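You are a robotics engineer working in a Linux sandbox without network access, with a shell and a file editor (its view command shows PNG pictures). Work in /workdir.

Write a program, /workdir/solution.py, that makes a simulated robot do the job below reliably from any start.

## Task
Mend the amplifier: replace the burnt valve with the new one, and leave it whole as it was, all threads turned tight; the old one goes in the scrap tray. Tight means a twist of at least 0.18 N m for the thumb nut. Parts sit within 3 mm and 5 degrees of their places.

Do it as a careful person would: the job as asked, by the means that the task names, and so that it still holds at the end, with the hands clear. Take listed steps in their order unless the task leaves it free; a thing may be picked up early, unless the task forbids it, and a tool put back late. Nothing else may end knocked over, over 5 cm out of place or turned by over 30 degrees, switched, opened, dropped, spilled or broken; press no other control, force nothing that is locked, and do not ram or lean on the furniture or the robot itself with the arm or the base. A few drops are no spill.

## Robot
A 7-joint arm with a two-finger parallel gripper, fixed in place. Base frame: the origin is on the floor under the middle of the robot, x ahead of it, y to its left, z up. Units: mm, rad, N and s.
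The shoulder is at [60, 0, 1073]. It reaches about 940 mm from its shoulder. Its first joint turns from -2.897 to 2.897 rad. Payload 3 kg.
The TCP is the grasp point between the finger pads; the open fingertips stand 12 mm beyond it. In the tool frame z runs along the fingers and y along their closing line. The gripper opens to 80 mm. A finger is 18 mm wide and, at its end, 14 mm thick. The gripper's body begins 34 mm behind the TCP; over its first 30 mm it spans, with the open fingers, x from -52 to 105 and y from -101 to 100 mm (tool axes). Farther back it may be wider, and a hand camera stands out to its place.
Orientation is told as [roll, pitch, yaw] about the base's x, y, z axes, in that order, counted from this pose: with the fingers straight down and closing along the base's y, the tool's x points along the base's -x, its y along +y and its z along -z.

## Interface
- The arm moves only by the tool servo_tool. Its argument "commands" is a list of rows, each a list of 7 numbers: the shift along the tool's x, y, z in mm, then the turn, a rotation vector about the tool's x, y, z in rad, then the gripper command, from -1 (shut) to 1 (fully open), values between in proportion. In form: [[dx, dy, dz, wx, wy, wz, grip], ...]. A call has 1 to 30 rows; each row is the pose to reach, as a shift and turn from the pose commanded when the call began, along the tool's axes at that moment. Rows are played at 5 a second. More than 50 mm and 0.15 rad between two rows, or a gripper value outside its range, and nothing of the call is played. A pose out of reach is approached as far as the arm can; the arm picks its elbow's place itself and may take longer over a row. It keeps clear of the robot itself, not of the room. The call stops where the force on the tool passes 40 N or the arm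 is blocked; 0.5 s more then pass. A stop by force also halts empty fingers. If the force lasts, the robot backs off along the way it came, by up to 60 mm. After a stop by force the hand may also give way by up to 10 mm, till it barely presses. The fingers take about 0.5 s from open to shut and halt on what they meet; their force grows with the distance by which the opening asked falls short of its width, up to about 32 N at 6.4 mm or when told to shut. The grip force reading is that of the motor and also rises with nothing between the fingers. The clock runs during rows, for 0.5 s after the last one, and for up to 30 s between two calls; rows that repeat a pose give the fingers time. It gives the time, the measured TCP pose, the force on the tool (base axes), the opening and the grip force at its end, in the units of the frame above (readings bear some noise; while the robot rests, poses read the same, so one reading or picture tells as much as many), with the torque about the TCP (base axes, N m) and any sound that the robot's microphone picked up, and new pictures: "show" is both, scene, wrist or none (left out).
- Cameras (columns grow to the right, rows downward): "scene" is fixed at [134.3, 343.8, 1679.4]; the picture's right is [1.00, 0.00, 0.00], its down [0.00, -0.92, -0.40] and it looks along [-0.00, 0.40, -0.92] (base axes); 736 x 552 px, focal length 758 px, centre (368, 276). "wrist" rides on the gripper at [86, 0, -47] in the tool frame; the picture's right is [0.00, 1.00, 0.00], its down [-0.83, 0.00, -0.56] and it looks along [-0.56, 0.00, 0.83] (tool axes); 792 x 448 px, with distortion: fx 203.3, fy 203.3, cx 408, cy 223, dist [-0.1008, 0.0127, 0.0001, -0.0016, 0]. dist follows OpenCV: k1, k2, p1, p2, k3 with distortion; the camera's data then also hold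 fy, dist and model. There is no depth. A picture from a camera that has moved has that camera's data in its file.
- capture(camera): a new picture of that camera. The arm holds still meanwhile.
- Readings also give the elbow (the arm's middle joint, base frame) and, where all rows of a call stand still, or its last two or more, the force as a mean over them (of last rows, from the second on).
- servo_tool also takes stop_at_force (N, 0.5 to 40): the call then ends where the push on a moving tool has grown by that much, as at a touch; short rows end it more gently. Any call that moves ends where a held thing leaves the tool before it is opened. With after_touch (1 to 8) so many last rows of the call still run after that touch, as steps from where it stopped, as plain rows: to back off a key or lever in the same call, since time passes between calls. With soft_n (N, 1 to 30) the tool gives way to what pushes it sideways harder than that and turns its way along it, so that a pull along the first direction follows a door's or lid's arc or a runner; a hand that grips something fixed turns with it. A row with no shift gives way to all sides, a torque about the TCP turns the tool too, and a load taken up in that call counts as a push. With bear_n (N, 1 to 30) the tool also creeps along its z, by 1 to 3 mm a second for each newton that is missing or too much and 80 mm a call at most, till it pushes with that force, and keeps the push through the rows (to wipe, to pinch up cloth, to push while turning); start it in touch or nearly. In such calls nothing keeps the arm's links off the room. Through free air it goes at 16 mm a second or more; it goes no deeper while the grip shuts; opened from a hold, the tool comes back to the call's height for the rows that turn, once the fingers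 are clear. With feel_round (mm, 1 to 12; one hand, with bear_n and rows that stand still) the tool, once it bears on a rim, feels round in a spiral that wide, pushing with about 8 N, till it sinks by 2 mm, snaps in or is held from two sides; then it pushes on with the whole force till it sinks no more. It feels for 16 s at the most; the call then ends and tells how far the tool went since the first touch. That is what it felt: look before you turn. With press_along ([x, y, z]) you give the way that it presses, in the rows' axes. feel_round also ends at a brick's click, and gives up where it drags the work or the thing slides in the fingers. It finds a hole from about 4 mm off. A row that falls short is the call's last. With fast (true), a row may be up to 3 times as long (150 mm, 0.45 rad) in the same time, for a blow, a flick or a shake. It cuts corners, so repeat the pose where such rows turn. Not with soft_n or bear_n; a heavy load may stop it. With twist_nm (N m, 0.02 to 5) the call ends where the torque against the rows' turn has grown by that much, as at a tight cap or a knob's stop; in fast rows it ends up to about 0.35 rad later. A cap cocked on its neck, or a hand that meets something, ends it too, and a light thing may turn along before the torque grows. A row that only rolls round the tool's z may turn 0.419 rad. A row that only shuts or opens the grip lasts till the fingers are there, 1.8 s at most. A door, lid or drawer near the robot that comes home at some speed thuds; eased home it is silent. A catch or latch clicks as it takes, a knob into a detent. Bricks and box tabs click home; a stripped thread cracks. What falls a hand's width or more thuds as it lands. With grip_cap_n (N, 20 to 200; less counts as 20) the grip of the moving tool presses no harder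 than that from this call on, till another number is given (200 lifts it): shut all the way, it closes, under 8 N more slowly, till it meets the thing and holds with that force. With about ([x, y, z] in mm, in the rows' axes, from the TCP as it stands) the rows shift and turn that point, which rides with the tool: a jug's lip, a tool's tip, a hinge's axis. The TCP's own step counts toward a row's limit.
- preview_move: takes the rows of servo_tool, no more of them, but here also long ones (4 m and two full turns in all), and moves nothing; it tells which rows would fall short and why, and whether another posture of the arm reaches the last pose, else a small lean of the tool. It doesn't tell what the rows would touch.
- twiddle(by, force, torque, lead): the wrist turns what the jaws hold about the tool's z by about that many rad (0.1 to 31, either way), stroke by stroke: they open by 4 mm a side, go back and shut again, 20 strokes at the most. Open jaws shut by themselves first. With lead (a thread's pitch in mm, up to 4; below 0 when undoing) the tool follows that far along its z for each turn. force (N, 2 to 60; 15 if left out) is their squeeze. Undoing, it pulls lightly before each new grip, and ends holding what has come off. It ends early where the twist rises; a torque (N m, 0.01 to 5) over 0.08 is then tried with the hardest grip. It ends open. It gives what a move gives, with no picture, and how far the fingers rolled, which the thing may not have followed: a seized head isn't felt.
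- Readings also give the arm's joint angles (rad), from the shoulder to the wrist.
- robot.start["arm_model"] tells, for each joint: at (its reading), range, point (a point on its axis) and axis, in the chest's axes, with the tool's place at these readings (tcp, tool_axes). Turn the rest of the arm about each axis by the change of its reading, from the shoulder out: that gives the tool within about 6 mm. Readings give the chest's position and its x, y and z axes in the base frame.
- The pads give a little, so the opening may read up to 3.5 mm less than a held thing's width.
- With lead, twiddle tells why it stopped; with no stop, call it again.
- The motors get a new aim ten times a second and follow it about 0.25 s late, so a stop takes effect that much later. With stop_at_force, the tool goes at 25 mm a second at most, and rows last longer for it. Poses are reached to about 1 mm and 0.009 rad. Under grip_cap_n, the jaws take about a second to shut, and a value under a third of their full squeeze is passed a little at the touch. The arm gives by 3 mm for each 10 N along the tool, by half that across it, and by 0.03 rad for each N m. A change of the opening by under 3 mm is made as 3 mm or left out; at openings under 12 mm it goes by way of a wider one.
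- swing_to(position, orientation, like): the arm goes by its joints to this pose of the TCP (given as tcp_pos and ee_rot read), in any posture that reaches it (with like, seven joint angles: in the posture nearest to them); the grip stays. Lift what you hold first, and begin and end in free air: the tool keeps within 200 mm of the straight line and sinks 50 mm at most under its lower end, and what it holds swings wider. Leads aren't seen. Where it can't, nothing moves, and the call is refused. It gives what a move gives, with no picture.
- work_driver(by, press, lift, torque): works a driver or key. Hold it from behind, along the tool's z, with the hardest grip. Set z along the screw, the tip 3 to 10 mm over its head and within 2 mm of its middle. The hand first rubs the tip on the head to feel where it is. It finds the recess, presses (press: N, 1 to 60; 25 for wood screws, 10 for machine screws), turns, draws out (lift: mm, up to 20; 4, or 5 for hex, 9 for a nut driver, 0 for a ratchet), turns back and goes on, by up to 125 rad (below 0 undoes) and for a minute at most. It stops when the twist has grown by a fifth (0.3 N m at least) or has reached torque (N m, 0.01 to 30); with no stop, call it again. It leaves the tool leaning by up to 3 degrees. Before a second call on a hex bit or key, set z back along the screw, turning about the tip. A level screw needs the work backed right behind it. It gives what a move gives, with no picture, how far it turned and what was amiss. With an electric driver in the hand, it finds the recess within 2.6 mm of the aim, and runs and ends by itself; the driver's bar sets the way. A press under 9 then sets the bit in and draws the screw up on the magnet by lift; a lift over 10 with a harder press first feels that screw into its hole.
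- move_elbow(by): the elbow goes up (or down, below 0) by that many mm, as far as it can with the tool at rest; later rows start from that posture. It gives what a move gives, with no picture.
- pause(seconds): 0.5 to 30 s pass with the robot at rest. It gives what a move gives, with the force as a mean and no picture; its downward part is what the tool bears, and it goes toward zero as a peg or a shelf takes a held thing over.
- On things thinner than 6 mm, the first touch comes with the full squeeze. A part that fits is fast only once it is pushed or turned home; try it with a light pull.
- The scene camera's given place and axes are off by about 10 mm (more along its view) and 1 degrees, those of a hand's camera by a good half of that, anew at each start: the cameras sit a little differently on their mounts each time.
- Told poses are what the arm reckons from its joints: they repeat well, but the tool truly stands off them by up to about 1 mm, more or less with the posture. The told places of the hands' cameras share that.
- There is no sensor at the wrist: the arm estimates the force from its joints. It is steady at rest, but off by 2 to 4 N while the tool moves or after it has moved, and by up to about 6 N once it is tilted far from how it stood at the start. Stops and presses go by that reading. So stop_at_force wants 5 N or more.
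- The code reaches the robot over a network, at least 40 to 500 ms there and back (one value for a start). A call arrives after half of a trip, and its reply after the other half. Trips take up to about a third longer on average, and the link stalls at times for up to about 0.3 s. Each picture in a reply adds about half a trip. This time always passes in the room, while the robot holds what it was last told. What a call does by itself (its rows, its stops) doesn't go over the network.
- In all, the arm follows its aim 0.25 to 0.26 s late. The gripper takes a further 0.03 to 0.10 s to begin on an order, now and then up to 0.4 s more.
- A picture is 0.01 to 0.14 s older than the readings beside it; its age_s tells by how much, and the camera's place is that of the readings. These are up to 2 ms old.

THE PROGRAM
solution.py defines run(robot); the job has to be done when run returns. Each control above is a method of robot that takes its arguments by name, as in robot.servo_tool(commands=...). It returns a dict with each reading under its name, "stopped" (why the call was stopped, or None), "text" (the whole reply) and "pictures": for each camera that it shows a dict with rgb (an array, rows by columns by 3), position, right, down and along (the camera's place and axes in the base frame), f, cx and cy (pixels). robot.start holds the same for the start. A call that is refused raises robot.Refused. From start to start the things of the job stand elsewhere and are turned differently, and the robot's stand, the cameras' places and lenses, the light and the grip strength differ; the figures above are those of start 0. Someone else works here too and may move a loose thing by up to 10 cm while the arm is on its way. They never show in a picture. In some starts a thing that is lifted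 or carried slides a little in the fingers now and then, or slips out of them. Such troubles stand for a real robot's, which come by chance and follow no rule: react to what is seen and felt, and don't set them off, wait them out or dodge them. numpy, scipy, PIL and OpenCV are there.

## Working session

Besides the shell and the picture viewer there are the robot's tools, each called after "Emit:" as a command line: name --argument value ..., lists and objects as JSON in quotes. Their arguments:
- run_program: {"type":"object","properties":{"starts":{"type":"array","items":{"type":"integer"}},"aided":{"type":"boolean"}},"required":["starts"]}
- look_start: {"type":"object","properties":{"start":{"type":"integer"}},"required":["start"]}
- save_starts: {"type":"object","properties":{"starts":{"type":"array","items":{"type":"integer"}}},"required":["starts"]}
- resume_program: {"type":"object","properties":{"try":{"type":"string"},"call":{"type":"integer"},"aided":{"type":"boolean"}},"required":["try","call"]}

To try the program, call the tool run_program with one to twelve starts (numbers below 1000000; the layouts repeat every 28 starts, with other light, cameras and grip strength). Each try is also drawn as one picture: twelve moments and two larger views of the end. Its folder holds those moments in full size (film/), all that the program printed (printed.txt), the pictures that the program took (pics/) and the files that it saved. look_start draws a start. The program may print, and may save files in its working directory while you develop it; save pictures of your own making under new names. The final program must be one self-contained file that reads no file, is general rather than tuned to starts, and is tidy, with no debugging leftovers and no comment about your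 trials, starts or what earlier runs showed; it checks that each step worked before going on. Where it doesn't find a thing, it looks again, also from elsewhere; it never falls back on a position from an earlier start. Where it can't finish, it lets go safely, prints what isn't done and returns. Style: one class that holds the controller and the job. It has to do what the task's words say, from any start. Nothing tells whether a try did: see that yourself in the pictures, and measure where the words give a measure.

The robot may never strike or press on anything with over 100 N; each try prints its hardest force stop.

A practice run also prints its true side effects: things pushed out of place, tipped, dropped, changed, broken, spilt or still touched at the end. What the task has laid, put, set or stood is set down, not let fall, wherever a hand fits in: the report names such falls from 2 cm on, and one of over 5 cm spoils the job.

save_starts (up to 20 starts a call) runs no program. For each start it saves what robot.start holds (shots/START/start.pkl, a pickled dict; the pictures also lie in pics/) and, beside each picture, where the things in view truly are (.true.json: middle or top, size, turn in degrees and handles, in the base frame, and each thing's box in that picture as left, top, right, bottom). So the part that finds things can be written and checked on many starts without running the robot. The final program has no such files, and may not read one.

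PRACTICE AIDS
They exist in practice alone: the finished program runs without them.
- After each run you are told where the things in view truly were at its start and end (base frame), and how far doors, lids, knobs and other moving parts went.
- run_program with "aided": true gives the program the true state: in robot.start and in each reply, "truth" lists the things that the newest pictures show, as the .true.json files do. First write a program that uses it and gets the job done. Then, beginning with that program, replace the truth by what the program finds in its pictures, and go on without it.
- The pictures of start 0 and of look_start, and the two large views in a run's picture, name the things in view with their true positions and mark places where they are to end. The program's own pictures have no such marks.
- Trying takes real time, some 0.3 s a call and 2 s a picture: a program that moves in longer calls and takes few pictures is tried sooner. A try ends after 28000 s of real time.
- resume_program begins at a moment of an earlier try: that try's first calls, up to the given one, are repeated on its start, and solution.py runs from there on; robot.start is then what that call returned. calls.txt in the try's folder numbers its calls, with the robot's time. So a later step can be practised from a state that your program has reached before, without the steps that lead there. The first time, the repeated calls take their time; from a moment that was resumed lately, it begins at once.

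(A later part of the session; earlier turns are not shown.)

```bash
cd /workdir && sed -n 1,420p dev/p3.py
```

```text
class Mender:
    """Controls the arm and does the job."""

    def __init__(self, robot):
        self.robot = robot
        self.reply = robot.start
        self.arm = robot.start['arm_model']
        self.limits = np.array(self.arm['range'])
        self.chest = shift(*robot.start['chest position']) @ np.block(
            [[np.array(robot.start['chest axes']).T, np.zeros((3, 1))], [np.zeros((1, 3)), 1]])
        self.frame = np.eye(4)             # the amplifier in the robot's base frame
        self.mount = np.eye(4)             # the hand camera's true pose, seen from its told pose
        self.bias = np.eye(4)              # the shift that makes what it shows agree with what the hand felt
        self.opening = 80.                 # the opening last asked of the jaws
        self.side = None                   # how the hand comes at the valve socket
        self.touches = 0                   # how often the fingers have centred on the screwed-on nut
        self.home = {}                     # the poses of cage and valve as the hand found them on the amplifier
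        self.where = {}                    # the poses of the things that are not in the hand
        self.lost = {'new valve', 'tray'}  # the things that have to be looked for
        self.mounted = {'nut', 'cage', 'burnt valve'}
        self.fitted = set()                # those of the mounted parts that were put on and checked
        self.scrapped = False              # whether the burnt valve lies in the tray
        self.snapped = False               # whether the valve was heard to snap home
        self.held = None                   # the name of the part in the hand
        self.in_hand = None                # its pose in the tool frame

    # ---- Readings

    @property
    def tool(self):
        pose = shift(*self.reply['tcp_pos'])
        pose[:3, :3] = Rotation.from_euler('xyz', self.reply['ee_rot']).as_matrix()
        return inv(self.frame) @ pose @ FINGERS_DOWN

    @property
    def load(self):
        """The pose of the part in the hand."""
        return self.tool @ self.in_hand

    @property
    def gripping(self):
        return self.reply['grip_width'] > self.opening + 1.8

    def view(self, picture, on_hand=True, of_load=False):
        told = shift(*picture['position'])
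        told[:3, :3] = Rotation.from_matrix(np.array([picture[k] for k in ('right', 'down', 'along')]).T).as_matrix()
        eye = inv(self.bias @ told @ self.mount if on_hand else told) @ self.frame
        hand = finger_blocks(self.reply['grip_width']) + [PALM]
        if self.held and not of_load:
            hand += placed(self.in_hand, PARTS[self.held].blocks)
        return SimpleNamespace(
            rgb=picture['rgb'].astype(np.float32), told=told, eye=eye,
            focal=np.array([picture['f'], picture.get('fy', picture['f'])]),
            centre=np.array([picture['cx'], picture['cy']]), dist=picture.get('dist', [0.] * 5),
            hand=placed(eye @ self.tool, hand) if on_hand else [])

    def look(self, camera='wrist', of_load=False):
        return self.view(self.robot.capture(camera=camera)['pictures'][camera], camera == 'wrist', of_load)

    # ---- The arm's kinematics

    def links(self, joints):
        """The tool's pose, and each joint's axis and a point on it."""
        pose, axes, points = inv(self.frame) @ self.chest, [], []
        for angle, at, axis, point in zip(joints, self.arm['at'], self.arm['axis'], self.arm['point']):
            axes.append(pose[:3, :3] @ axis)
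            points.append(carry(pose, point))
            step = turn(*np.multiply(axis, angle - at))
            step[:3, 3] = point - step[:3, :3] @ point
            pose = pose @ step
        tool = shift(*self.arm['tcp'])
        tool[:3, :3] = np.array(self.arm['tool_axes']).T
        return pose @ tool, np.array(axes), np.array(points)

    @property
    def shoulder(self):
        return carry(inv(self.frame) @ self.chest, self.arm['point'][0])

    def outward(self, x, y):
        """The direction from the shoulder to a place."""
        return math.atan2(y - self.shoulder[1], x - self.shoulder[0])

    def raised(self, pose, height):
        """A tool pose lifted to a height, and moved outward where the elbow could not fold enough."""
        lift = max(0, height - pose[2, 3])
        way = (carry(pose, (0, 0, -210)) - self.shoulder)[:2]
        return shift(*way / norm(way) * np.clip(370 - norm(way), 0, lift * .6), lift) @ pose

    def posture(self, goal, seed=None):
        """Joint angles that reach a pose well inside their ranges, or None."""
        middle, half = self.limits.mean(1), np.ptp(self.limits, axis=1) / 2
        x, y, _ = (self.frame @ goal)[:3, 3] - self.chest[:3, 3] - self.arm['point'][0]
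        wrists = [0] if goal[2, 2] < -.7 else [-1.8, 1.8]
        seeds = [[math.atan2(y, x), .3, 0, 1.9, wrist, .9, roll] for wrist in wrists for roll in (-2.7, -.8, 1.1)]
        best, least = None, np.inf
        for joints in np.array(seeds if seed is None else [seed], float):
            for step in range(45):
                tool, axes, points = self.links(joints)
                miss = np.r_[(goal - tool)[:3, 3] / 300, rotvec(goal @ inv(tool))]
                slope = np.vstack([np.cross(axes, tool[:3, 3] - points).T / 300, axes.T])
                inverse = slope.T @ inv(slope @ slope.T + 1e-3 * np.eye(6))
                strain = (joints - middle) / half
                relax = (-strain ** 9 * [1, 1, 1, 0, 1, 1, 1] - [0, 0, .4 * joints[2], 0, 0, 0, 0]) * .4 * (step < 36)
                change = inverse @ miss + relax - inverse @ (slope @ relax)
                joints = np.clip(joints + change / max(1, abs(change).max() / .4), *(self.limits + [.03, -.03]).T)
            cost = (strain ** 10).sum() + .1 * joints[2] ** 2
            if norm(miss) < .003 and cost < least:
                best, least = joints, cost
        return best

    def arm_points(self, joints):
        """Points on the forearm and wrist."""
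        tool, _, points = self.links(joints)
        spine = np.vstack([np.linspace(points[3], points[5], 8), np.linspace(points[5], carry(tool, (0, 0, -210)), 3)])
        ball = np.array([p for p in itertools.product((-1, 0, 1), repeat=3) if any(p)])
        return (spine[:, None] + 62 * ball / norm(ball, axis=1, keepdims=True)).reshape(-1, 3)

    def ease(self, pose):
        """How far the joints stay from their limits, and the elbow from lying over, on the way down to a pose.
        0 if the pose is out of reach."""
        hover = shift(z=45) @ pose
        joints = self.posture(hover)
        if joints is None:
            return 0.
        way = [self.posture(at, joints) for at in (pose, *(self.raised(hover, hover[2, 3] + z) for z in (60, 160)))]
        if any(q is None for q in way):
            return 0.
        way = np.array(way + [joints])
        return min(abs(way[..., None] - self.limits).min(), max(.01, 1 - abs(way[:, 2]).max()))

    def choose(self, options):
        """Of (score, tool poses, result) options, the result of the best that the arm reaches, at ease if it can."""
        ranked, strained = sorted(options, key=lambda option: -option[0]), None
        for _, poses, result in ranked[:30] + ranked[30::len(ranked) // 90 + 1]:
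            ease = min(map(self.ease, poses))
            if ease > .15:
                return result
            if ease and strained is None:
                strained = result
        return strained

    def obstacles(self, *ignored):
        """Boxes round all that stands on the bench and behind it."""
        behind = max([128.] + [max(corners(b)[:, 1]) + 5 for b in self.blocks_of('tray')])
        leaflet = block((-300, 900), (0, 200), (0, 310), shift(y=behind) @ turn(x=-.45))
        things = [b for name in self.where if name not in ignored for b in self.blocks_of(name)]
        return AMPLIFIER + [STUD, NEIGHBOURS, leaflet] + things

    def blocks_of(self, name):
        return placed(self.where[name], PARTS[name].blocks) if name in self.where else []

    # ---- Motion

    def play(self, rows, **options):
        """Plays rows of shifts and turns in the tool frame. Returns whether they ran to their end."""
        commands = [[*map(float, row), self.opening / 40 - 1] for row in rows]
        self.reply = self.robot.servo_tool(commands=commands, **options)
        self.snapped |= 'snap' in self.reply['text']
        return not self.reply['stopped']

    def jaws(self, opening):
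        self.opening = float(opening)
        self.play(np.zeros((2, 6)))

    def nudge(self, x=0., y=0., z=0., yaw=0., **options):
        """A small step from the commanded pose, along the amplifier's axes."""
        axes = self.tool[:3, :3].T
        return self.play([np.r_[axes @ (x, y, z), axes @ (0, 0, yaw)]], **options)

    def move(self, goal, step=30., **options):
        """Goes straight to a pose. Returns whether nothing stopped the arm."""
        for _ in range(8):
            way = inv(self.tool) @ goal
            way = np.r_[way[:3, 3], rotvec(way)]
            count = max(1, math.ceil(max(norm(way[:3]) / step, norm(way[3:]) / .14)))
            if not self.play([way * k / count for k in range(1, min(count, 30) + 1)], **options):
                return False
            if count <= 30:
                break
        return True

    def miss(self, goal):
        """How far the tool is from a pose, with a degree counted as a millimetre."""
        way = inv(self.tool) @ goal
        return max(norm(way[:3, 3]), math.degrees(norm(rotvec(way))))

    def arrive(self, goal, within=1.5):
        """Goes straight to a pose through free air and settles there."""
        for _ in range(4):
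            if self.miss(goal) < within or not self.move(goal):
                break
        self.check_grip()
        if self.miss(goal) > 4:
            raise RuntimeError('the arm could not reach its goal')

    def feel(self, goal, force=8., step=1.5):
        """Creeps to a pose. Returns whether something stopped the hand twice at the same place."""
        last = None
        for _ in range(5):
            if self.move(goal, step, stop_at_force=force):
                self.check_grip()
                return False
            self.check_grip()
            if last is not None and norm((self.tool - last)[:3, 3]) < 1:
                break
            last = self.tool
        return True

    def rise(self, height):
        if self.tool[2, 3] < height - 3:
            self.move(shift(z=height - self.tool[2, 3]) @ self.tool)
        self.check_grip()

    def swing(self, joints, goal=None):
        """Goes to a posture with all joints turning evenly, in legs that are short enough to keep to that way.
        Where the robot refuses a leg, the tool follows it in straight steps. A goal is the exact pose to end at."""
        start = np.array(self.reply['joint angles'])
        legs = math.ceil(abs((joints - start) * [1, 1, 1, 1, 1, 1, .4]).max() + 1e-6)
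        postures = np.linspace(start, joints, 4 * legs + 1)[1:]
        poses = np.array([self.links(posture)[0] for posture in postures])
        if goal is not None:
            poses[-1] = goal
        for like, steps in zip(postures[3::4], np.split(poses, legs)):
            end = self.frame @ steps[-1]
            try:
                self.reply = self.robot.swing_to(
                    position=end[:3, 3].tolist(), like=like.tolist(),
                    orientation=Rotation.from_matrix((end @ FINGERS_DOWN)[:3, :3]).as_euler('xyz').tolist())
            except self.robot.Refused:
                all(map(self.move, steps))
            self.check_grip()
            if self.miss(steps[-1]) > 10:
                raise RuntimeError('the arm was stopped on its way')

    def leave_mast(self):
        """Takes the forearm away from the robot's mast, if it is near. From behind the mast it comes over the top."""
        elbow, wrist = carry(self.frame, self.links(self.reply['joint angles'])[2])[[3, 5]] @ (1, 1j, 0)
        mast = (complex(*MAST) - elbow) * abs(wrist - elbow) / (wrist - elbow)  # along the forearm, and to its left
        if mast.real < 100 or mast.imag > 100:
            return
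        behind = mast.imag < 50
        self.move(shift(*self.shoulder) @ turn(z=.3 if behind else -.3) @ shift(*-self.shoulder) @ self.tool)
        if behind:
            aside = np.array(self.reply['joint angles']) + (.3, 0, 0, 0, 0, 0, 0)
            for joints in (aside, np.where((1, 0, 1, 0, 0, 0, 1), aside, (0, *UPRIGHT)), (1, *UPRIGHT), (1, *LOOKOUT)):
                self.swing(np.array(joints))

    def cross_to(self, goal, joints):
        """Goes up and swings over to above a pose, at the lowest height that clears everything.
        Returns whether there was such a way."""
        blocks, points = self.obstacles() + [BENCH], hand_points(self.reply['grip_width'])[::3]
        if self.held:
            points = np.vstack([points, carry(self.in_hand, skin(PARTS[self.held].blocks, 10))])
        lowest = min(self.tool[2, 3], goal[2, 3])
        ends = [(self.tool, self.reply['joint angles']), (goal, joints)]
        tops = list(ends)
        for height in np.arange(lowest, max(lowest + 1, CRUISE + 150), 25):
            for k, (pose, seed) in enumerate(ends):
                above = self.posture(self.raised(pose, height), seed)
                tops[k] = tops[k] if above is None else (self.raised(pose, height), above)
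            if any(clearance(np.vstack([carry(self.links(q)[0], points), self.arm_points(q)]), blocks) < 22
                   for q in np.linspace(tops[0][1], tops[1][1], 25)):
                continue
            gaps = [[clearance(carry(pose, points), blocks) for pose in np.linspace(end[0], top[0], 10)]
                    for end, top in zip(ends, tops)]
            if all(min(gap) > min(gap[0] - 3, 10) for gap in gaps):
                if self.miss(tops[0][0]) > 3:
                    self.move(tops[0][0])
                    self.check_grip()
                self.swing(tops[1][1], tops[1][0])
                return True
        return False

    def travel(self, goal, joints=None, within=1.5):
        """Goes to a pose from above, if need be by way of the middle of the bench."""
        joints = self.posture(goal, joints)
        if joints is None:
            raise RuntimeError('a pose is out of reach')
        if not self.cross_to(goal, joints):
            via = overhead(80, 0, CRUISE + 50, self.outward(80, 0))
            if not (self.cross_to(via, self.posture(via)) and self.cross_to(goal, joints)):
                raise RuntimeError('there is no free way to a pose')
        self.arrive(goal, within)

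    def look_from(self, x, y, z, yaw, tilt=0.):
        """A picture with the hand camera at that place, or None if it can't get there."""
        for change in (0, .5, -.5):
            goal = shift(x, y, z) @ overhead(0, 0, 0, yaw + change, tilt) @ shift(*np.negative(CAMERA_AT))
            gap = clearance(carry(goal, hand_points(self.opening)), self.obstacles())
            if gap > 15 and self.posture(goal) is not None:
                self.travel(goal)
                return self.look()
        return None

    def look_round(self, spots):
        return [view for view in (self.look_from(*spot) for spot in spots) if view]

    def look_at(self, name, place):
        """Up to two close pictures of a thing, from different sides."""
        yaws, views = self.outward(*place[:2]) + np.array([-.6, .6, -1.5, 1.5, -2.4, 2.4]), []
        for (height, aside), yaw in itertools.product(PARTS[name].standoffs, yaws):
            eye = place + (-aside * math.cos(yaw), -aside * math.sin(yaw), height)
            if len(views) < 2 and not hidden((place - eye)[None], placed(shift(*-eye), self.screens(name)), 0)[0]:
                views += self.look_round([(*eye, yaw)])
        return views

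    # ---- Finding the amplifier

    def spot_amplifier(self, view):
        """The amplifier's pose in the view's frame of reference, or None. It shows by its nut on the dark cage."""
        eye = inv(view.eye)[:3, 3]
        level = (inv(self.frame) @ self.chest)[2, 3] - 170
        reach = (eye[2] - level) * 1.6
        rgb, points, valid = ground_plan(view, level, [(c - reach, c + reach) for c in eye[:2]], 3)
        score, _ = match_plan(shade(rgb, YELLOW), valid, NUT.pattern, NUT.yaws, 3, .05)
        best, highest = None, .6
        for cell in peaks(score, 10, .25):
            poses = [shift(*eye + (points[cell] - eye) * scale) @ turn(z=yaw) @ shift(z=-CAGE_TOP - 12)
                     for scale in np.linspace(.7, 1.3, 19) for yaw in np.radians(range(0, 360, 5))]
            match = amplifier_likeness(view, poses)
            if match.max() > .4:
                pose = poses[match.argmax()]
                for _ in range(2):
                    x, share = fit_outlines([view], lambda x, v: v.eye @ pose @ shift(*x[:3]) @ turn(z=x[3]),
                                            AMPLIFIER_FACES, [30, 30, 60, .1], (12, 8, 4, 2), AMPLIFIER + CLOSED_CAGE)
                    pose = pose @ shift(*x[:3]) @ turn(z=x[3])
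                if share > highest and amplifier_likeness(view, [pose])[0] > .25:
                    best, highest = pose, share
        return best

    def sightings(self):
        """Yields poses of the amplifier in the base frame, as both cameras show it during a sweep of the arm."""
        self.leave_mast()
        for azimuth in (None, 1.4, .7, 0, -.7, -1.4):
            self.frame, self.where = np.eye(4), {}
            if azimuth is not None:
                self.rise(self.shoulder[2] + 50)
                self.swing(np.array((azimuth, *LOOKOUT)))
            poses = [self.spot_amplifier(self.look(camera)) for camera in ('scene', 'wrist')]
            yield from [pose for pose in poses if pose is not None]

    def find_amplifier(self):
        """Makes the amplifier the frame of reference."""
        self.side, self.bias, self.lost = None, np.eye(4), {'new valve', 'tray'}
        for self.frame in self.sightings():
            self.where = {name: SEATS[name] for name in self.mounted}
            view = self.look_from(*OVERVIEW)
            pose = view and self.spot_amplifier(view)
            if pose is not None and norm(pose[:3, 3]) < 120:
                self.frame = self.frame @ pose
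                if self.calibrate([view] + self.look_round(CALIBRATION_VIEWS)):
                    return self.plan_side()
        raise RuntimeError('the amplifier was not found')

    def calibrate(self, views):
        """Fits the amplifier's pose and the hand camera's mount to views from all round. Returns whether they agree."""
        share = 0
        for count, reaches in ((1, (20, 10)), (2, (10, 6)), (4, (5, 3, 2, 2))):
            x, share = fit_outlines(
                views, lambda x, v: inv(v.told @ self.mount @ motion(x)) @ self.frame @ shift(*x[6:9]) @ turn(z=x[9]),
                AMPLIFIER_FACES[:count], [5] * 3 + [.01] * 3 + [10] * 3 + [.05], reaches, AMPLIFIER + CLOSED_CAGE)
            self.mount, self.frame = self.mount @ motion(x), self.frame @ shift(*x[6:9]) @ turn(z=x[9])
        if share < .6 or len(views) < 5:
            self.mount = np.eye(4)
            return False
        for view in views:
            view.eye = inv(view.told @ self.mount) @ self.frame
        self.note_things(views[-2:])
        return True

    def correct(self, x=0., y=0., z=0.):
        """Shifts the frame, and with it all that the hand camera shows, to where the hand felt the amplifier."""
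        frame = self.frame @ shift(x, y, z)
        self.bias, self.frame = frame @ inv(self.frame) @ self.bias, frame

    def plan_side(self):
        """Chooses the direction from which the hand takes a valve in the socket."""
        best = -np.inf
        blocks = self.obstacles(*self.mounted) + [BENCH]
        for azimuth in np.radians([-35, -42, -50, -57, -87, -92]):
            seat = SOCKET @ turn(z=azimuth + math.pi)
            goal = seat @ VALVE_HOLD
            joints = self.posture(goal)
            if joints is None or self.posture(shift(z=130) @ goal @ shift(z=-60), joints) is None:
                continue
            hand = np.vstack([carry(goal @ shift(z=-back), hand_points(34)) for back in (0, 30, 60)])
            arm = np.vstack([self.arm_points(joints), carry(shift(*-60 * goal[:3, 2]), self.arm_points(joints))])
            gap = min(clearance(hand, blocks), clearance(arm, blocks) - 5)
            score = min(gap, 5) + 20 * min(.4, abs(joints[:, None] - self.limits).min())
            if gap > 1 and score > best:
                best, self.side = score, SimpleNamespace(seat=seat, joints=joints, points=np.vstack([hand, arm]))
        if self.side is None:
            raise RuntimeError('the valve socket is out of reach')

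    # ---- Finding loose things

    def screens(self, name):
        """The boxes that may hide a thing."""
        return AMPLIFIER + (self.blocks_of('cage') if name != 'cage' else [])

    def shelves(self, name):
        """The boxes on whose tops a thing may rest."""
        if name != 'nut':
            return [BENCH]
        return [BENCH, AMPLIFIER[0]] + self.blocks_of('cage') + self.blocks_of('holder') + self.blocks_of('tray')[:1]

    def refine(self, name, pose, views, reaches=(4, 3, 2), perched=False):
        """Fits a thing's place and yaw to the views, and its height and tilt if it may be perched on something.
        Returns its pose and how well it fits."""
        part, pivot = PARTS[name], middle(name, pose)
        is_round = name not in ('cage', 'tray', 'holder') and abs(pose[2, 2]) > .99
        rise, tilt = (10, .1) if perched else (.3, 1e-6)

        def moved(x):
            return shift(*pivot + x[:3]) @ turn(*x[3:]) @ shift(*-pivot) @ pose

        x, share = fit_outlines(views, lambda x, view: view.eye @ moved(x), part.faces,
                                [5, 5, rise, tilt, tilt, 1e-6 if is_round else .4 if part is NUT else .15], reaches,
```

```bash
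cd /workdir && sed -n 420,760p dev/p3.py
```

```text
                                [5, 5, rise, tilt, tilt, 1e-6 if is_round else .4 if part is NUT else .15], reaches,
                                placed(inv(pose), self.screens(name)) + part.core)
        return moved(x), share

    def orient_nut(self, guess, views):
        """Tells in which way a roughly found nut lies. Returns its pose and how well it fits."""
        x, y, z = middle('nut', self.refine('nut', guess, views, (10, 5, 3))[0])
        places = [carry(view.eye, [(x, y, z)]) for view in views]
        views = [view for view, place in zip(views, places) if in_frame(view, project(view, place))[0]
                 and not hidden(place, view.hand + placed(view.eye, self.screens('nut')), 0)[0]]
        fits = [(guess, 0.)]
        for tilt, height in NUT_RESTS if views else []:
            for yaw in np.radians(range(0, 360, 45)) if 0 < tilt < math.pi else [0]:
                pose = shift(x, y, guess[2, 3] + height) @ turn(z=yaw) @ turn(y=tilt) @ NUT.rest
                pose, share = self.refine('nut', pose, views, (6, 3, 2))
                fits.append((pose, share * np.mean([likeness(view, pose, nut_solids(view.eye @ pose), YELLOW)
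                                                    for view in views]).clip(0) ** 2))
        return max(fits, key=lambda fit: fit[1])

    def examine(self, name, guess, views, view):
        """Fits a thing, roughly found in one of the views, to them all. Returns its pose and how well it fits."""
        if name == 'nut':
            return self.orient_nut(guess, views)
        if PARTS[name] is not VALVE:
            return self.refine(name, guess, views, (10, 5, 3, 2))
        guess = search_outlines(views, guess, jiggles(shift(*carry(guess, (0, 0, 30)))) @ guess, VALVE.faces,
                                placed(inv(guess), self.screens(name)) + VALVE.core)
        pose, share = self.refine(name, guess, views, (3, 2))
        return pose, 1.25 * share * ((brownness(view, pose) > 1.4) == (name == 'burnt valve'))

    def spot(self, name, views, area=SEARCH_AREA):
        """The pose of a loose thing within an area, or None if the views don't show it."""
        part, best, highest = PARTS[name], None, .3
        for view, shelf in itertools.product(views, self.shelves(name)):
            rgb, points, valid = ground_plan(view, corners(shelf)[:, 2].max() + part.level, area, 2)
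            screens = placed(view.eye, self.screens(name))
            valid &= ~hidden(carry(view.eye, points.reshape(-1, 3)), screens, 0).reshape(valid.shape)
            borne = (abs(carry(inv(shelf.pose), points))[..., :2] < shelf.half[:2]).all(-1)
            if (valid & borne).sum() < 100:
                continue
            score, yaws = match_plan(shade(rgb, part.tint), valid, part.pattern, part.yaws, 2, .08)
            for cell in peaks(score * borne, 3, .3):
                pose, fit = self.examine(name, shift(*points[cell]) @ turn(z=yaws[cell]) @ part.rest, views, view)
                if fit * score[cell] > highest:
                    best, highest = pose, fit * score[cell]
        if name == 'cage' and best is not None and best[:3, 0] @ self.where[name][:3, 0] < 0:
            return best @ turn(z=math.pi)
        return best

    def note(self, name, pose):
        if pose is not None:
            self.where[name] = pose
            self.lost.discard(name)

    def note_things(self, views):
        """Brings the places of the loose things up to date, as far as the views show them."""
        for name in PARTS:
            if name != self.held and name not in self.mounted and not (name == 'burnt valve' and self.scrapped):
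                self.note(name, self.spot(name, views))

    def survey(self):
        self.note_things(self.look_round(BENCH_VIEWS))

    def guesses(self, name):
        """Yields where a thing may be: where it was, then where it shows in views from more and more sides."""
        yield self.where.get(name)
        views = []
        for spots in [BENCH_VIEWS] + [[spot] for spot in SPARE_VIEWS]:
            views = views[-1:] + self.look_round(spots)
            yield self.spot(name, views)

    def locate(self, name):
        """Finds a loose thing and measures its pose from near by. Returns the views that show it."""
        for pose in self.guesses(name):
            for _ in range(3):
                if pose is None:
                    break
                place = middle(name, pose)
                views = self.look_at(name, place)
                pose = self.spot(name, views, [(c - 150, c + 150) for c in place[:2]])
                self.note(name, pose)
                if pose is not None and norm(middle(name, pose) - place) < 30:
                    return views
        raise RuntimeError(f'the {name} was not found')

    def spot_on_seat(self, name):
        """The pose of a thing that sits on its seat, perhaps high and askew, or None if it doesn't show there."""
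        part, random, fits = PARTS[name], np.random.default_rng(0), []
        views = self.look_round([OVERVIEW] + CALIBRATION_VIEWS[:3])
        for pose in [SEATS[name]] * 6:
            for size in (1, .5, .25):
                steps = random.normal(0, np.multiply(size, (4, 4, 10, .12, .12, .07)), (3000, 6))
                pivot = part.blocks[-1].pose
                trials = pose @ pivot @ np.array([motion(step) for step in steps]) @ inv(pivot)
                pose = search_outlines(views, pose, trials, part.faces, placed(inv(pose), self.screens(name)))
            fits.append(self.refine(name, pose, views, perched=True))
        pose, share = max(fits, key=lambda fit: fit[1])
        aside = norm((middle(name, pose) - middle(name, SEATS[name]))[:2])
        return pose if share > .5 and aside < part.blocks[-1].half[0] / 2 else None

    def search(self):
        """Finds a lost thing. One that slipped over its seat may have stayed there."""
        name = min(self.lost)
        if name in SEATS and name in self.where and norm((self.where[name] - SEATS[name])[:2, 3]) < 25:
            self.note(name, self.spot_on_seat(name))
            if name not in self.lost:
                return self.mounted.add(name)
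        self.locate(name)

    def confirm(self, name, views=()):
        """Checks in a new picture that a thing is still where it was, and measures it again."""
        view = self.look()
        pose, share = self.refine(name, self.where[name], [view], (8, 4, 2))
        if share < .35 or norm((pose - self.where[name])[:2, 3]) > 7:
            self.lost.add(name)
            raise RuntimeError(f'the {name} is no longer where it was')
        self.where[name], _ = self.refine(name, self.where[name], [*views, view])

    # ---- Taking and laying down

    def check_grip(self):
        if self.held and not self.gripping:
            name, self.held = self.held, None
            self.where[name] = shift(z=-self.load[2, 3]) @ self.load
            self.lost.add(name)
            raise RuntimeError(f'the {name} slipped out of the fingers')

    def note_held(self, name, in_hand):
        self.held, self.in_hand = name, in_hand
        self.mounted.discard(name)
        self.fitted.discard(name)
        del self.where[name]

    def shut_on(self, name):
        self.jaws(PARTS[name].grip)
        if not self.gripping or self.reply['grip_width'] > self.opening + 11:
            raise RuntimeError(f'the fingers missed the {name}')
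        self.note_held(name, between_pads(inv(self.tool) @ self.where[name]))

    def let_go(self, opening):
        self.where[self.held], self.held = self.load, None
        self.jaws(opening)

    def measure_load(self):
        """Measures how the part sits between the fingers: as it did before, or slid and turned."""
        def fit(guess, reaches):
            x, share = fit_outlines([view], lambda x, v: v.eye @ self.tool @ motion(x) @ guess, faces,
                                    [3, 1, 3, .01, .05, .02], reaches, core)
            return between_pads(motion(x) @ guess), share

        view, faces, core = self.look(of_load=True), HELD_FACES[self.held], PARTS[self.held].core
        trials = jiggles(self.tool @ turn(x=math.pi / 2), 1.5) @ self.load
        slid, better = fit(inv(self.tool) @ search_outlines([view], self.load, trials, faces, core), (4, 3, 2))
        pose, share = fit(self.in_hand, (10, 6, 3, 2, 2))
        self.in_hand = slid if better > share + .02 else pose

    def descend_on(self, name, hold, opening, views=()):
        """Brings the open fingers round a thing, after a last look from just above it."""
        self.jaws(opening)
        self.travel(shift(z=45) @ self.where[name] @ hold)
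        self.confirm(name, views)
        goal = self.where[name] @ hold
        self.arrive(shift(z=32) @ goal, .5)
        if self.feel(goal, step=3) and self.tool[2, 3] > goal[2, 3] + 4:
            raise RuntimeError(f'something is in the way of the fingers at the {name}')
        self.arrive(shift(z=max(0, self.tool[2, 3] - goal[2, 3])) @ goal, .6)

    def lay_down(self, goal, opening, into=None):
        """Lowers the held part at a tool pose till it rests, lets go and rises."""
        self.travel(shift(z=45) @ goal, within=.8)
        if into:
            self.confirm(into)
        if self.feel(shift(z=12) @ goal, step=4):
            raise RuntimeError(f'something is in the way of the {self.held}')
        if not self.feel(shift(z=-12) @ goal, 7):
            raise RuntimeError(f'nothing bears the {self.held}')
        self.let_go(opening)
        self.rise(self.tool[2, 3] + 45)

    def work_room(self):
        """Points in the space that the hand and the arm need at the socket and at the tray."""
        return np.vstack([self.side.points, carry(self.where['tray'], TRAY_ROOM)])

    def park(self):
        """Sets the nut or the cage on a free part of the bench, as nearly upright as the hand can tilt it."""
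        part = PARTS[self.held]
        tilt = np.clip(upright_tilt(self.in_hand), *TILT_RANGE)
        body = carry(overhead(0, 0, 0, 0, tilt) @ self.in_hand, skin(part.blocks, 10))
        offset = (*-body.mean(0)[:2], -body[:, 2].min())
        holds = [overhead(*offset, 0, t) for t in (tilt, *(TILT_RANGE if tilt in TILT_RANGE else [0]))]
        points = np.vstack([body + offset] + [carry(hold, hand_points(part.loose)[::3]) for hold in holds])
        blocks, needed, options = self.obstacles(), self.work_room(), []
        wanted = carry(self.where['new valve'], VALVE_ROOM)
        for x, y, yaw in itertools.product(*(range(*span, 20) for span in FREE_BENCH), np.arange(4) * math.pi / 2):
            spot = shift(x, y) @ turn(z=yaw)
            there = placed(spot @ holds[0] @ self.in_hand, part.blocks)
            edge = on_bench(corners(there[0]))
            if edge < 0 or clearance(corners(there[0]), blocks) < 12:
                continue
            gap = min(clearance(carry(spot, points), blocks), clearance(needed, there))
            if gap > 8:
                score = 2 * min(gap, 20) + 2 * min(clearance(wanted, there), 15) + min(edge, 45)
                score -= math.dist((x, y), part.berth) / 20 + norm(rotvec(spot @ holds[0] @ inv(self.tool)))
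                options.append((score, [spot @ hold for hold in holds], spot @ holds[0]))
        goal = self.choose(options)
        if goal is None:
            raise RuntimeError(f'there is no room for the {self.held}')
        self.lay_down(goal, part.loose)

    def peck(self, goals, clear, depth):
        """Lowers the held part toward one tool pose after another, till it comes within a depth of one.
        Returns that pose, or None."""
        for goal in goals:
            self.arrive(shift(z=clear) @ goal, .35)
            self.feel(goal, 7)
            if self.tool[2, 3] < goal[2, 3] + depth:
                return goal
            self.rise(goal[2, 3] + clear + 3)
        return None

    # ---- The nut

    def over_stud(self, height):
        """The tool's pose over the stud, with the wrist in the middle of its range."""
        return overhead(0, 0, height, self.outward(0, 0) + .3)

    def twiddle(self, **options):
        """Turns the nut stroke by stroke. Returns why that stopped, and how far the fingers rolled."""
        self.reply = self.robot.twiddle(**options)
        self.opening = NUT.grip if self.reply['grip_width'] < 30 else NUT.loose
        return self.reply['stopped'] or '', abs(self.reply['fingers rolled'])

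    def unwind(self, goal):
        """Rolls the open hand round the nut to a pose, the way round that the wrist has room for."""
        self.move(self.tool @ turn(z=(self.limits[6].mean() - self.reply['joint angles'][6]) / 2))
        self.arrive(goal, .6)

    def nut_lifts(self):
        """Whether a light pull raises the nut. If so, the fingers keep it."""
        start = self.tool
        self.jaws(NUT.grip)
        if self.gripping and not self.feel(shift(z=8) @ start, 7, 1) and self.reply['force'][2] > -5:
            return True
        self.jaws(NUT.loose)
        self.arrive(start, .6)
        return False

    def feel_height(self):
        """Sets the frame's height by a touch of the open fingertips on the cage."""
        if not self.feel(shift(z=-12) @ self.tool, 7, .8):
            raise RuntimeError('the fingertips do not meet the cage')
        self.correct(z=self.tool[2, 3] - CAGE_TOP - FINGERTIP)
        self.arrive(self.over_stud(CAGE_TOP + NUT_HOLD), .6)

    def unscrew_nut(self):
        self.descend_on('nut', inv(self.where['nut']) @ self.over_stud(CAGE_TOP + NUT_HOLD), NUT.loose + 4)
        if not self.touches:
            self.feel_height()
        risen = 0
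        for _ in range(8):
            stop, rolled = self.twiddle(by=-10.5, force=20, lead=-THREAD_PITCH, **({'torque': .6} if risen < 1 else {}))
            if 'come off' in stop:
                break
            self.touches += 1
            self.correct(*self.tool[:2, 3] / self.touches)
            risen = min(THREAD_LENGTH, risen + rolled * THREAD_PITCH / math.tau)
            self.unwind(self.over_stud(CAGE_TOP + NUT_HOLD + risen))
            if (stop or risen == THREAD_LENGTH) and self.nut_lifts():
                break
        else:
            raise RuntimeError('the nut does not come off')
        self.note_held('nut', FINGERS_DOWN @ shift(z=-NUT_HOLD))
        self.rise(CAGE_TOP + 50)
        self.park()

    def nut_hold(self):
        """The hold on the loose nut from which the hand can set it most nearly upright, or None if there is no room."""
        nut, blocks, points, options = self.where['nut'], self.obstacles('nut'), hand_points(NUT.loose), []
        foot = shift(*middle('nut', nut)[:2], carry(nut, np.vstack([KNURL, COLLAR]))[:, 2].min())
        for (hold, cost), yaw in itertools.product(NUT_HOLDS, np.radians(range(0, 360, 15))):
            goal = foot @ turn(z=yaw + math.atan2(nut[1, 2], nut[0, 2])) @ hold
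            skew, needed = abs(goal[:3, 1] @ nut[:3, 2]), upright_tilt(inv(goal) @ nut)
            gap = clearance(carry(goal, points), blocks) if skew < .28 else 0
            cost += 90 * (skew + abs(needed - np.clip(needed, *TILT_RANGE))) + 30 * (abs(needed) > .1)
            if gap > 1:
                options.append((min(gap, 20) - cost - norm(rotvec(inv(self.tool) @ goal)), [goal], inv(nut) @ goal))
        return self.choose(options)

    def take_nut(self):
        views, hold = self.locate('nut'), self.nut_hold()
        if hold is None:
            raise RuntimeError('the fingers have no room round the nut')
        self.descend_on('nut', hold, NUT.loose, views)
        self.shut_on('nut')
        self.rise(self.tool[2, 3] + 30)

    def start_nut(self):
        """Lowers the held nut over the stud onto the start of its thread."""
        self.travel(self.over_stud(CAGE_TOP + 45))
        self.measure_load()
        if abs(upright_tilt(self.in_hand)) > .15:
            raise RuntimeError('the nut sits askew in the fingers')
        x, _, z = self.in_hand[:3, 3]
        rings = [(r * math.cos(a), r * math.sin(a)) for r in (1.3, 2.6) for a in np.arange(0, math.tau, 1.4 / r)]
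        goals = [self.over_stud(CAGE_TOP) @ shift(dx - x, dy, -z) for dx, dy in [(0, 0)] + rings]
        if self.peck(goals, 17, THREAD_LENGTH + 3) is None:
            raise RuntimeError('the nut does not go over the stud')
        self.where['nut'], self.held = SEATS['nut'], None
        self.mounted.add('nut')

    def stroke(self):
        """Turns the wrist clockwise in small steps. Returns the twist that it meets, smoothed."""
        twists = []
        for _ in range(20):
            self.nudge(yaw=-.04)
            twists.append(self.reply['moment'][2])
        return np.convolve(twists[4:], np.ones(4) / 4, 'valid')

    def tighten_nut(self):
        """Turns the nut with the full grip. Returns whether it bore well over the twist that counts as tight."""
        start = self.over_stud(CAGE_TOP + NUT_HOLD) @ turn(z=-.4)
        self.jaws(NUT.loose)
        self.unwind(start)
        idle = self.stroke().mean()
        for _ in range(3):
            self.arrive(start, .5)
            self.jaws(0)
            twist = self.stroke().max() - idle
            self.jaws(NUT.loose)
            if twist > TIGHT + .08:
                return True
        return False

    def fit_nut(self):
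        self.start_nut()
        turned = 0.
        for _ in range(10):
            stop, rolled = self.twiddle(by=12.5, force=15, lead=THREAD_PITCH, torque=.22)
            turned += rolled
            if stop and self.tighten_nut():
                if turned < .6 * THREAD_ANGLE:
```

```bash
cd /workdir && sed -n 760,1064p dev/p3.py
```

```text
                if turned < .6 * THREAD_ANGLE:
                    raise RuntimeError('the nut jams before it is down')
                self.fitted.add('nut')
                return self.rise(CRUISE)
            if turned > 2 * THREAD_ANGLE:
                break
            self.unwind(self.over_stud(CAGE_TOP + NUT_HOLD + 1))
        raise RuntimeError('the nut does not come tight')

    # ---- The cage

    def take_cage(self):
        mounted = 'cage' in self.mounted
        views = () if mounted else self.locate('cage')
        blocks, options = self.obstacles('cage'), []
        for yaw in (math.pi, 0):
            hold = overhead(0, 0, CAGE_HOLD, yaw)
            goal = self.where['cage'] @ hold
            gap = clearance(carry(goal, hand_points(CAGE.loose)), blocks)
            if gap > 0:
                cost = -yaw if mounted else norm(rotvec(inv(self.tool) @ goal))
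                options.append((min(gap, 10) - cost, [goal, SEATS['cage'] @ hold], hold))
        hold = self.choose(options)
        if hold is None:
            raise RuntimeError('the fingers have no room round the cage')
        self.descend_on('cage', hold, CAGE.loose, views)
        self.shut_on('cage')
        self.measure_load()
        x, y, z = self.load[:3, 3]
        self.home.setdefault('cage', shift(x, y / 2, z))
        self.move(self.tool @ shift(z=-20), 5)
        self.move(self.tool @ shift(z=-115 if mounted else -10))
        self.check_grip()

    def settle_cage(self, goal):
        """Wiggles the cage under a light push till it drops between its tabs. Returns whether it is down."""
        for size in (.8, 1.4, 2., 2.8):
            if self.tool[2, 3] > goal[2, 3] + 1.5:
                self.move(shift(z=self.tool[2, 3] - goal[2, 3]) @ goal)
                self.play([(0, size * math.sin(k * math.tau / 6), 0, 0, 0, size * .012 * math.sin(k * math.tau / 30))
                           for k in range(1, 31)], bear_n=5)
        return self.tool[2, 3] <= goal[2, 3] + 1.5

    def fit_cage(self):
        self.measure_load()
        self.travel(shift(z=135) @ self.home['cage'] @ inv(self.in_hand))
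        self.measure_load()
        goal = self.home['cage'] @ inv(self.in_hand)
        self.arrive(shift(z=115) @ goal, .5)
        if self.feel(shift(z=20) @ goal, step=4):
            raise RuntimeError('the cage does not go over the valves')
        goal = self.peck([shift(dx, 0, -4) @ goal for dx in (0, 1.5, -1.5, 3, -3)], 22, 11)
        if goal is None or not self.settle_cage(shift(z=4) @ goal):
            raise RuntimeError('the cage does not sit down')
        self.let_go(CAGE.loose)
        self.mounted.add('cage')
        self.fitted.add('cage')
        self.rise(CAGE_TOP + 50)

    def cage_in_way(self):
        """Whether the cage stands where the hand or the arm has yet to work on the valves."""
        return 'new valve' not in self.fitted and clearance(self.work_room(), self.blocks_of('cage')) < 2

    # ---- The valves

    def pull_valve(self):
        name, = self.mounted
        self.survey()
        if self.cage_in_way():
            return
        self.jaws(34)
        self.travel(self.side.seat @ VALVE_HOLD @ shift(z=-55), self.side.joints)
        view = self.look()
        self.where[name], share = self.refine(name, self.side.seat, [view], (5, 3, 2))
        if share < .3 or name == 'burnt valve' and brownness(view, self.where[name]) < 1.15:
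            raise RuntimeError(f'the {name} does not show in its socket')
        goal = self.where[name] @ VALVE_HOLD
        self.arrive(goal @ shift(z=-30), .5)
        self.feel(goal, step=3)
        self.arrive(goal, .5)
        self.shut_on(name)
        self.measure_load()
        seat = self.home.setdefault('valve', shift(*(self.load - self.side.seat)[:3, 3]) @ self.side.seat)
        self.move(shift(z=25) @ self.tool, 2)
        self.rise(self.tool[2, 3] + 80)
        if self.load[2, 3] < seat[2, 3] + 20:
            raise RuntimeError(f'the {name} does not come out')

    def in_tray(self):
        x, y, _ = middle('burnt valve', inv(self.where['tray']) @ self.where['burnt valve'])
        return abs(x) < 60 and abs(y) < 45

    def scrap_valve(self):
        """Lays the held valve in the tray."""
        if 'tray' in self.lost:
            self.locate('tray')
        self.measure_load()
        blocks, walls, options = self.obstacles(), self.blocks_of('tray')[1:], []
        hand, valve = hand_points(42), skin(VALVE.blocks, 8)
        yaws = np.radians([0, 25, 155, 180, 205, 335])
        for x, y, yaw, dip in itertools.product((-15, -5, 5, 15), (-12, 0, 12), yaws, (0, .07)):
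            pose = self.where['tray'] @ lying(x, y, 4, yaw) @ shift(z=11) @ turn(y=-dip) @ shift(z=-11)
            goal = pose @ inv(self.in_hand)
            gap = min(clearance(carry(shift(z=2) @ goal, hand), blocks) + 3, clearance(carry(pose, valve), walls))
            if gap - 10 * dip > 2:
                options.append((gap - 10 * dip, [goal], goal))
        goal = self.choose(options)
        if goal is None:
            return self.lay_valve()
        self.lay_down(goal, 42, 'tray')
        self.confirm('tray')
        self.scrapped = self.in_tray()

    def valve_hold(self, name, holds, least):
        """The best of (hold, cost) pairs for a lying valve that scores at least so much, and its opening; or None."""
        blocks, options = self.obstacles(name), []
        for opening in (36, 44):
            points = hand_points(opening)
            for hold, cost in holds:
                goal = self.where[name] @ hold
                gap = min(clearance(carry(goal, points), blocks), opening / 2 - 14)
                if gap > least:
                    options.append((gap - cost, [goal], (hold, opening)))
        return self.choose(options)

    def take_valve(self):
        """Takes a lying valve near its dome, with the camera on the dome's side, as the socket needs it.
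        Where there is no room for that, it makes room."""
        name = 'new valve' if self.scrapped else 'burnt valve'
        views = self.locate(name)
        self.note_things(views)
        self.scrapped = self.scrapped or self.in_tray()
        if name == 'burnt valve' and self.scrapped or self.cage_in_way():
            return None
        for holds, least, finish in ((READY_HOLDS, 2.5, self.lift_valve), (LIFTING_HOLDS, 1.5, self.lay_valve),
                                     (CROWN_HOLDS, 1, self.slide_valve)):
            choice = self.valve_hold(name, holds, least)
            if choice:
                self.descend_on(name, *choice, views)
                self.shut_on(name)
                return finish()
            if holds is LIFTING_HOLDS and clearance(carry(self.where[name], VALVE_ROOM), self.blocks_of('cage')) < 5:
                return self.take_cage()
        raise RuntimeError(f'the fingers have no room round the {name}')

    def lift_valve(self):
        self.rise(self.tool[2, 3] + 30)
        self.measure_load()

    def lay_valve(self):
        """Lays the held valve on a free part of the bench."""
        blocks, valve, options = self.obstacles(), skin(VALVE.blocks, 10), []
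        holds = [inv(self.in_hand), VALVE_HOLD]
        hands = np.vstack([carry(hold, hand_points(44)[::3]) for hold in holds])
        for x, y, yaw in itertools.product(*(range(*span, 15) for span in FREE_BENCH), np.radians(range(0, 360, 45))):
            pose = lying(x, y, 0, yaw)
            edge = on_bench(carry(pose, valve))
            if edge > 10 and clearance(carry(pose, valve), blocks) > 22:
                gap = min(clearance(carry(pose, hands), blocks), 12)
                cost = norm((pose - self.load)[:3, 3]) / 30 + norm(rotvec(inv(self.load) @ pose)) - min(edge, 50) / 5
                if gap > 4:
                    options.append((gap - cost, [pose @ hold for hold in holds], pose @ holds[0]))
        goal = self.choose(options)
        if goal is None:
            raise RuntimeError(f'there is no room for the {self.held}')
        self.rise(self.tool[2, 3] + 20)
        self.lay_down(goal, 44)

    def slide_valve(self):
        """Slides the held valve over the bench to where the fingers can get round it."""
        blocks, options = self.obstacles(), []
        valve = carry(self.load, skin(VALVE.blocks, 6))
        points = np.vstack([valve, carry(self.tool, hand_points(28))])
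        least = min(clearance(points, blocks) - .5, 2)
        hands = [carry(self.load @ valve_grip(at, flip=flip), hand_points(44)) for at in (40, 65) for flip in (0, 1)]
        for angle in np.radians(range(0, 360, 15)):
            for length in (3, *range(10, 130, 10)):
                way = np.array([math.cos(angle), math.sin(angle), 0]) * length
                if clearance(points + way, blocks) < least or on_bench(valve + way) < min(on_bench(valve) - 1, 10):
                    break
                gap, goal = max(clearance(hand + way, blocks) for hand in hands), shift(*way) @ self.tool
                options.append((min(gap, 9) - length / 30, [goal], goal))
        goal = self.choose(options)
        if goal is not None:
            self.feel(goal, 20, 3)
        self.let_go(36)
        self.rise(self.tool[2, 3] + 45)

    def valve_suits_socket(self):
        """Whether the valve is so held that the hand has room at the socket."""
        goal = self.home['valve'] @ inv(self.in_hand)
        return goal[2, 0] > .9 and clearance(carry(goal, hand_points(28)), self.obstacles()) > -2

    def push_valve(self):
        """Pushes down in small steps till the valve snaps home. Returns whether it did."""
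        lowest = self.tool[2, 3] - 12
        for _ in range(25):
            if self.snapped or self.reply['force'][2] > 30 or self.tool[2, 3] < lowest:
                break
            self.nudge(z=-1.2)
        return self.snapped

    def fit_valve(self):
        """Plugs the held valve in. If the grip can't drive it home, the fingertips press on its dome."""
        seat, self.snapped = self.home['valve'], False
        self.travel(shift(z=75) @ seat @ inv(self.in_hand), self.side.joints)
        self.measure_load()
        if not self.valve_suits_socket():
            raise RuntimeError('the valve has shifted too far in the fingers')
        offsets = [(0, 0), (2, 0), (-2, 0), (0, 2), (0, -2), (4, 0), (-4, 0), (2, 2), (2, -2), (-2, 2), (-2, -2)]
        if self.peck([seat @ shift(dx, dy) @ inv(self.in_hand) for dx, dy in offsets], 17, 8) is None:
            raise RuntimeError('the valve does not go into the socket')
        self.push_valve()
        self.let_go(34)
        self.mounted.add('new valve')
        self.where['new valve'] = seat
        self.move(self.tool @ shift(z=-55), 10)
        if not self.snapped:
            dome = overhead(*seat[:2, 3], seat[2, 3] + 103, self.outward(*seat[:2, 3]))
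            self.jaws(0)
            self.travel(shift(z=35) @ dome, within=.5)
            self.feel(dome, 7)
            self.push_valve()
            self.rise(dome[2, 3] + 35)
        if not self.snapped:
            raise RuntimeError('the valve does not snap home')
        self.fitted.add('new valve')

    # ---- The job

    def put_down(self):
        return self.lay_valve() if PARTS[self.held] is VALVE else self.park()

    def next_step(self):
        """The step that the state of things calls for; None once the job is done."""
        if self.side is None:
            return self.find_amplifier
        nut_astray = 'nut' in self.where and 'nut' not in self.mounted and self.where['nut'][2, 3] > DECK - 10
        if self.held == 'burnt valve':
            return self.scrap_valve
        if self.held == 'new valve':
            return self.fit_valve if self.valve_suits_socket() else self.put_down
        if self.held == 'cage':
            return self.fit_cage if 'new valve' in self.fitted and not nut_astray else self.put_down
        if self.held == 'nut':
            return self.fit_nut if 'cage' in self.fitted and abs(upright_tilt(self.in_hand)) < .1 else self.put_down
        if self.lost:
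            return self.search
        to_take_off = self.mounted - self.fitted
        if 'nut' in to_take_off:
            return self.unscrew_nut
        if nut_astray:
            return self.take_cage if 'cage' in self.mounted and self.nut_hold() is None else self.take_nut
        if 'cage' in to_take_off or self.cage_in_way():
            return self.take_cage
        if to_take_off:
            return self.pull_valve
        steps = {'new valve': self.take_valve, 'cage': self.take_cage, 'nut': self.take_nut}
        return next((step for name, step in steps.items() if name not in self.fitted), None)

    def get_clear(self):
        if not self.held and self.reply['grip_width'] > 15:
            self.jaws(min(80, max(self.opening, self.reply['grip_width'] + 8)))
        if self.side:
            self.move(self.raised(self.tool, min(self.tool[2, 3] + 110, CRUISE)), 10)
        self.check_grip()

    def recover(self):
        """Gets the hand clear and looks round again. A part that gave trouble is put down, to be taken afresh."""
        self.get_clear()
        if not self.side or 'nut' in self.mounted and not self.touches:
            return self.find_amplifier()
        self.survey()
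        if self.held and self.held != 'burnt valve':
            self.put_down()

    def attempt(self, step):
        """Takes a step. Returns whether it worked."""
        try:
            step()
            return True
        except (RuntimeError, ValueError, self.robot.Refused) as trouble:
            print(f'Trouble: {trouble}.')
            return False

    def mend(self):
        troubles = 0
        for _ in range(70):
            step = self.next_step()
            if step is None:
                return
            if not self.attempt(step):
                troubles += 1
                if troubles > 12:
                    break
                self.attempt(self.recover)
        if self.held:
            self.attempt(self.put_down)
        self.attempt(self.get_clear)
        undone = [f'the {name} is not fitted' for name in ('new valve', 'cage', 'nut') if name not in self.fitted]
        print('Not done:', ', '.join(['the burnt valve is not in the tray'] * (not self.scrapped) + undone))


def run(robot):
    Mender(robot).mend()
```

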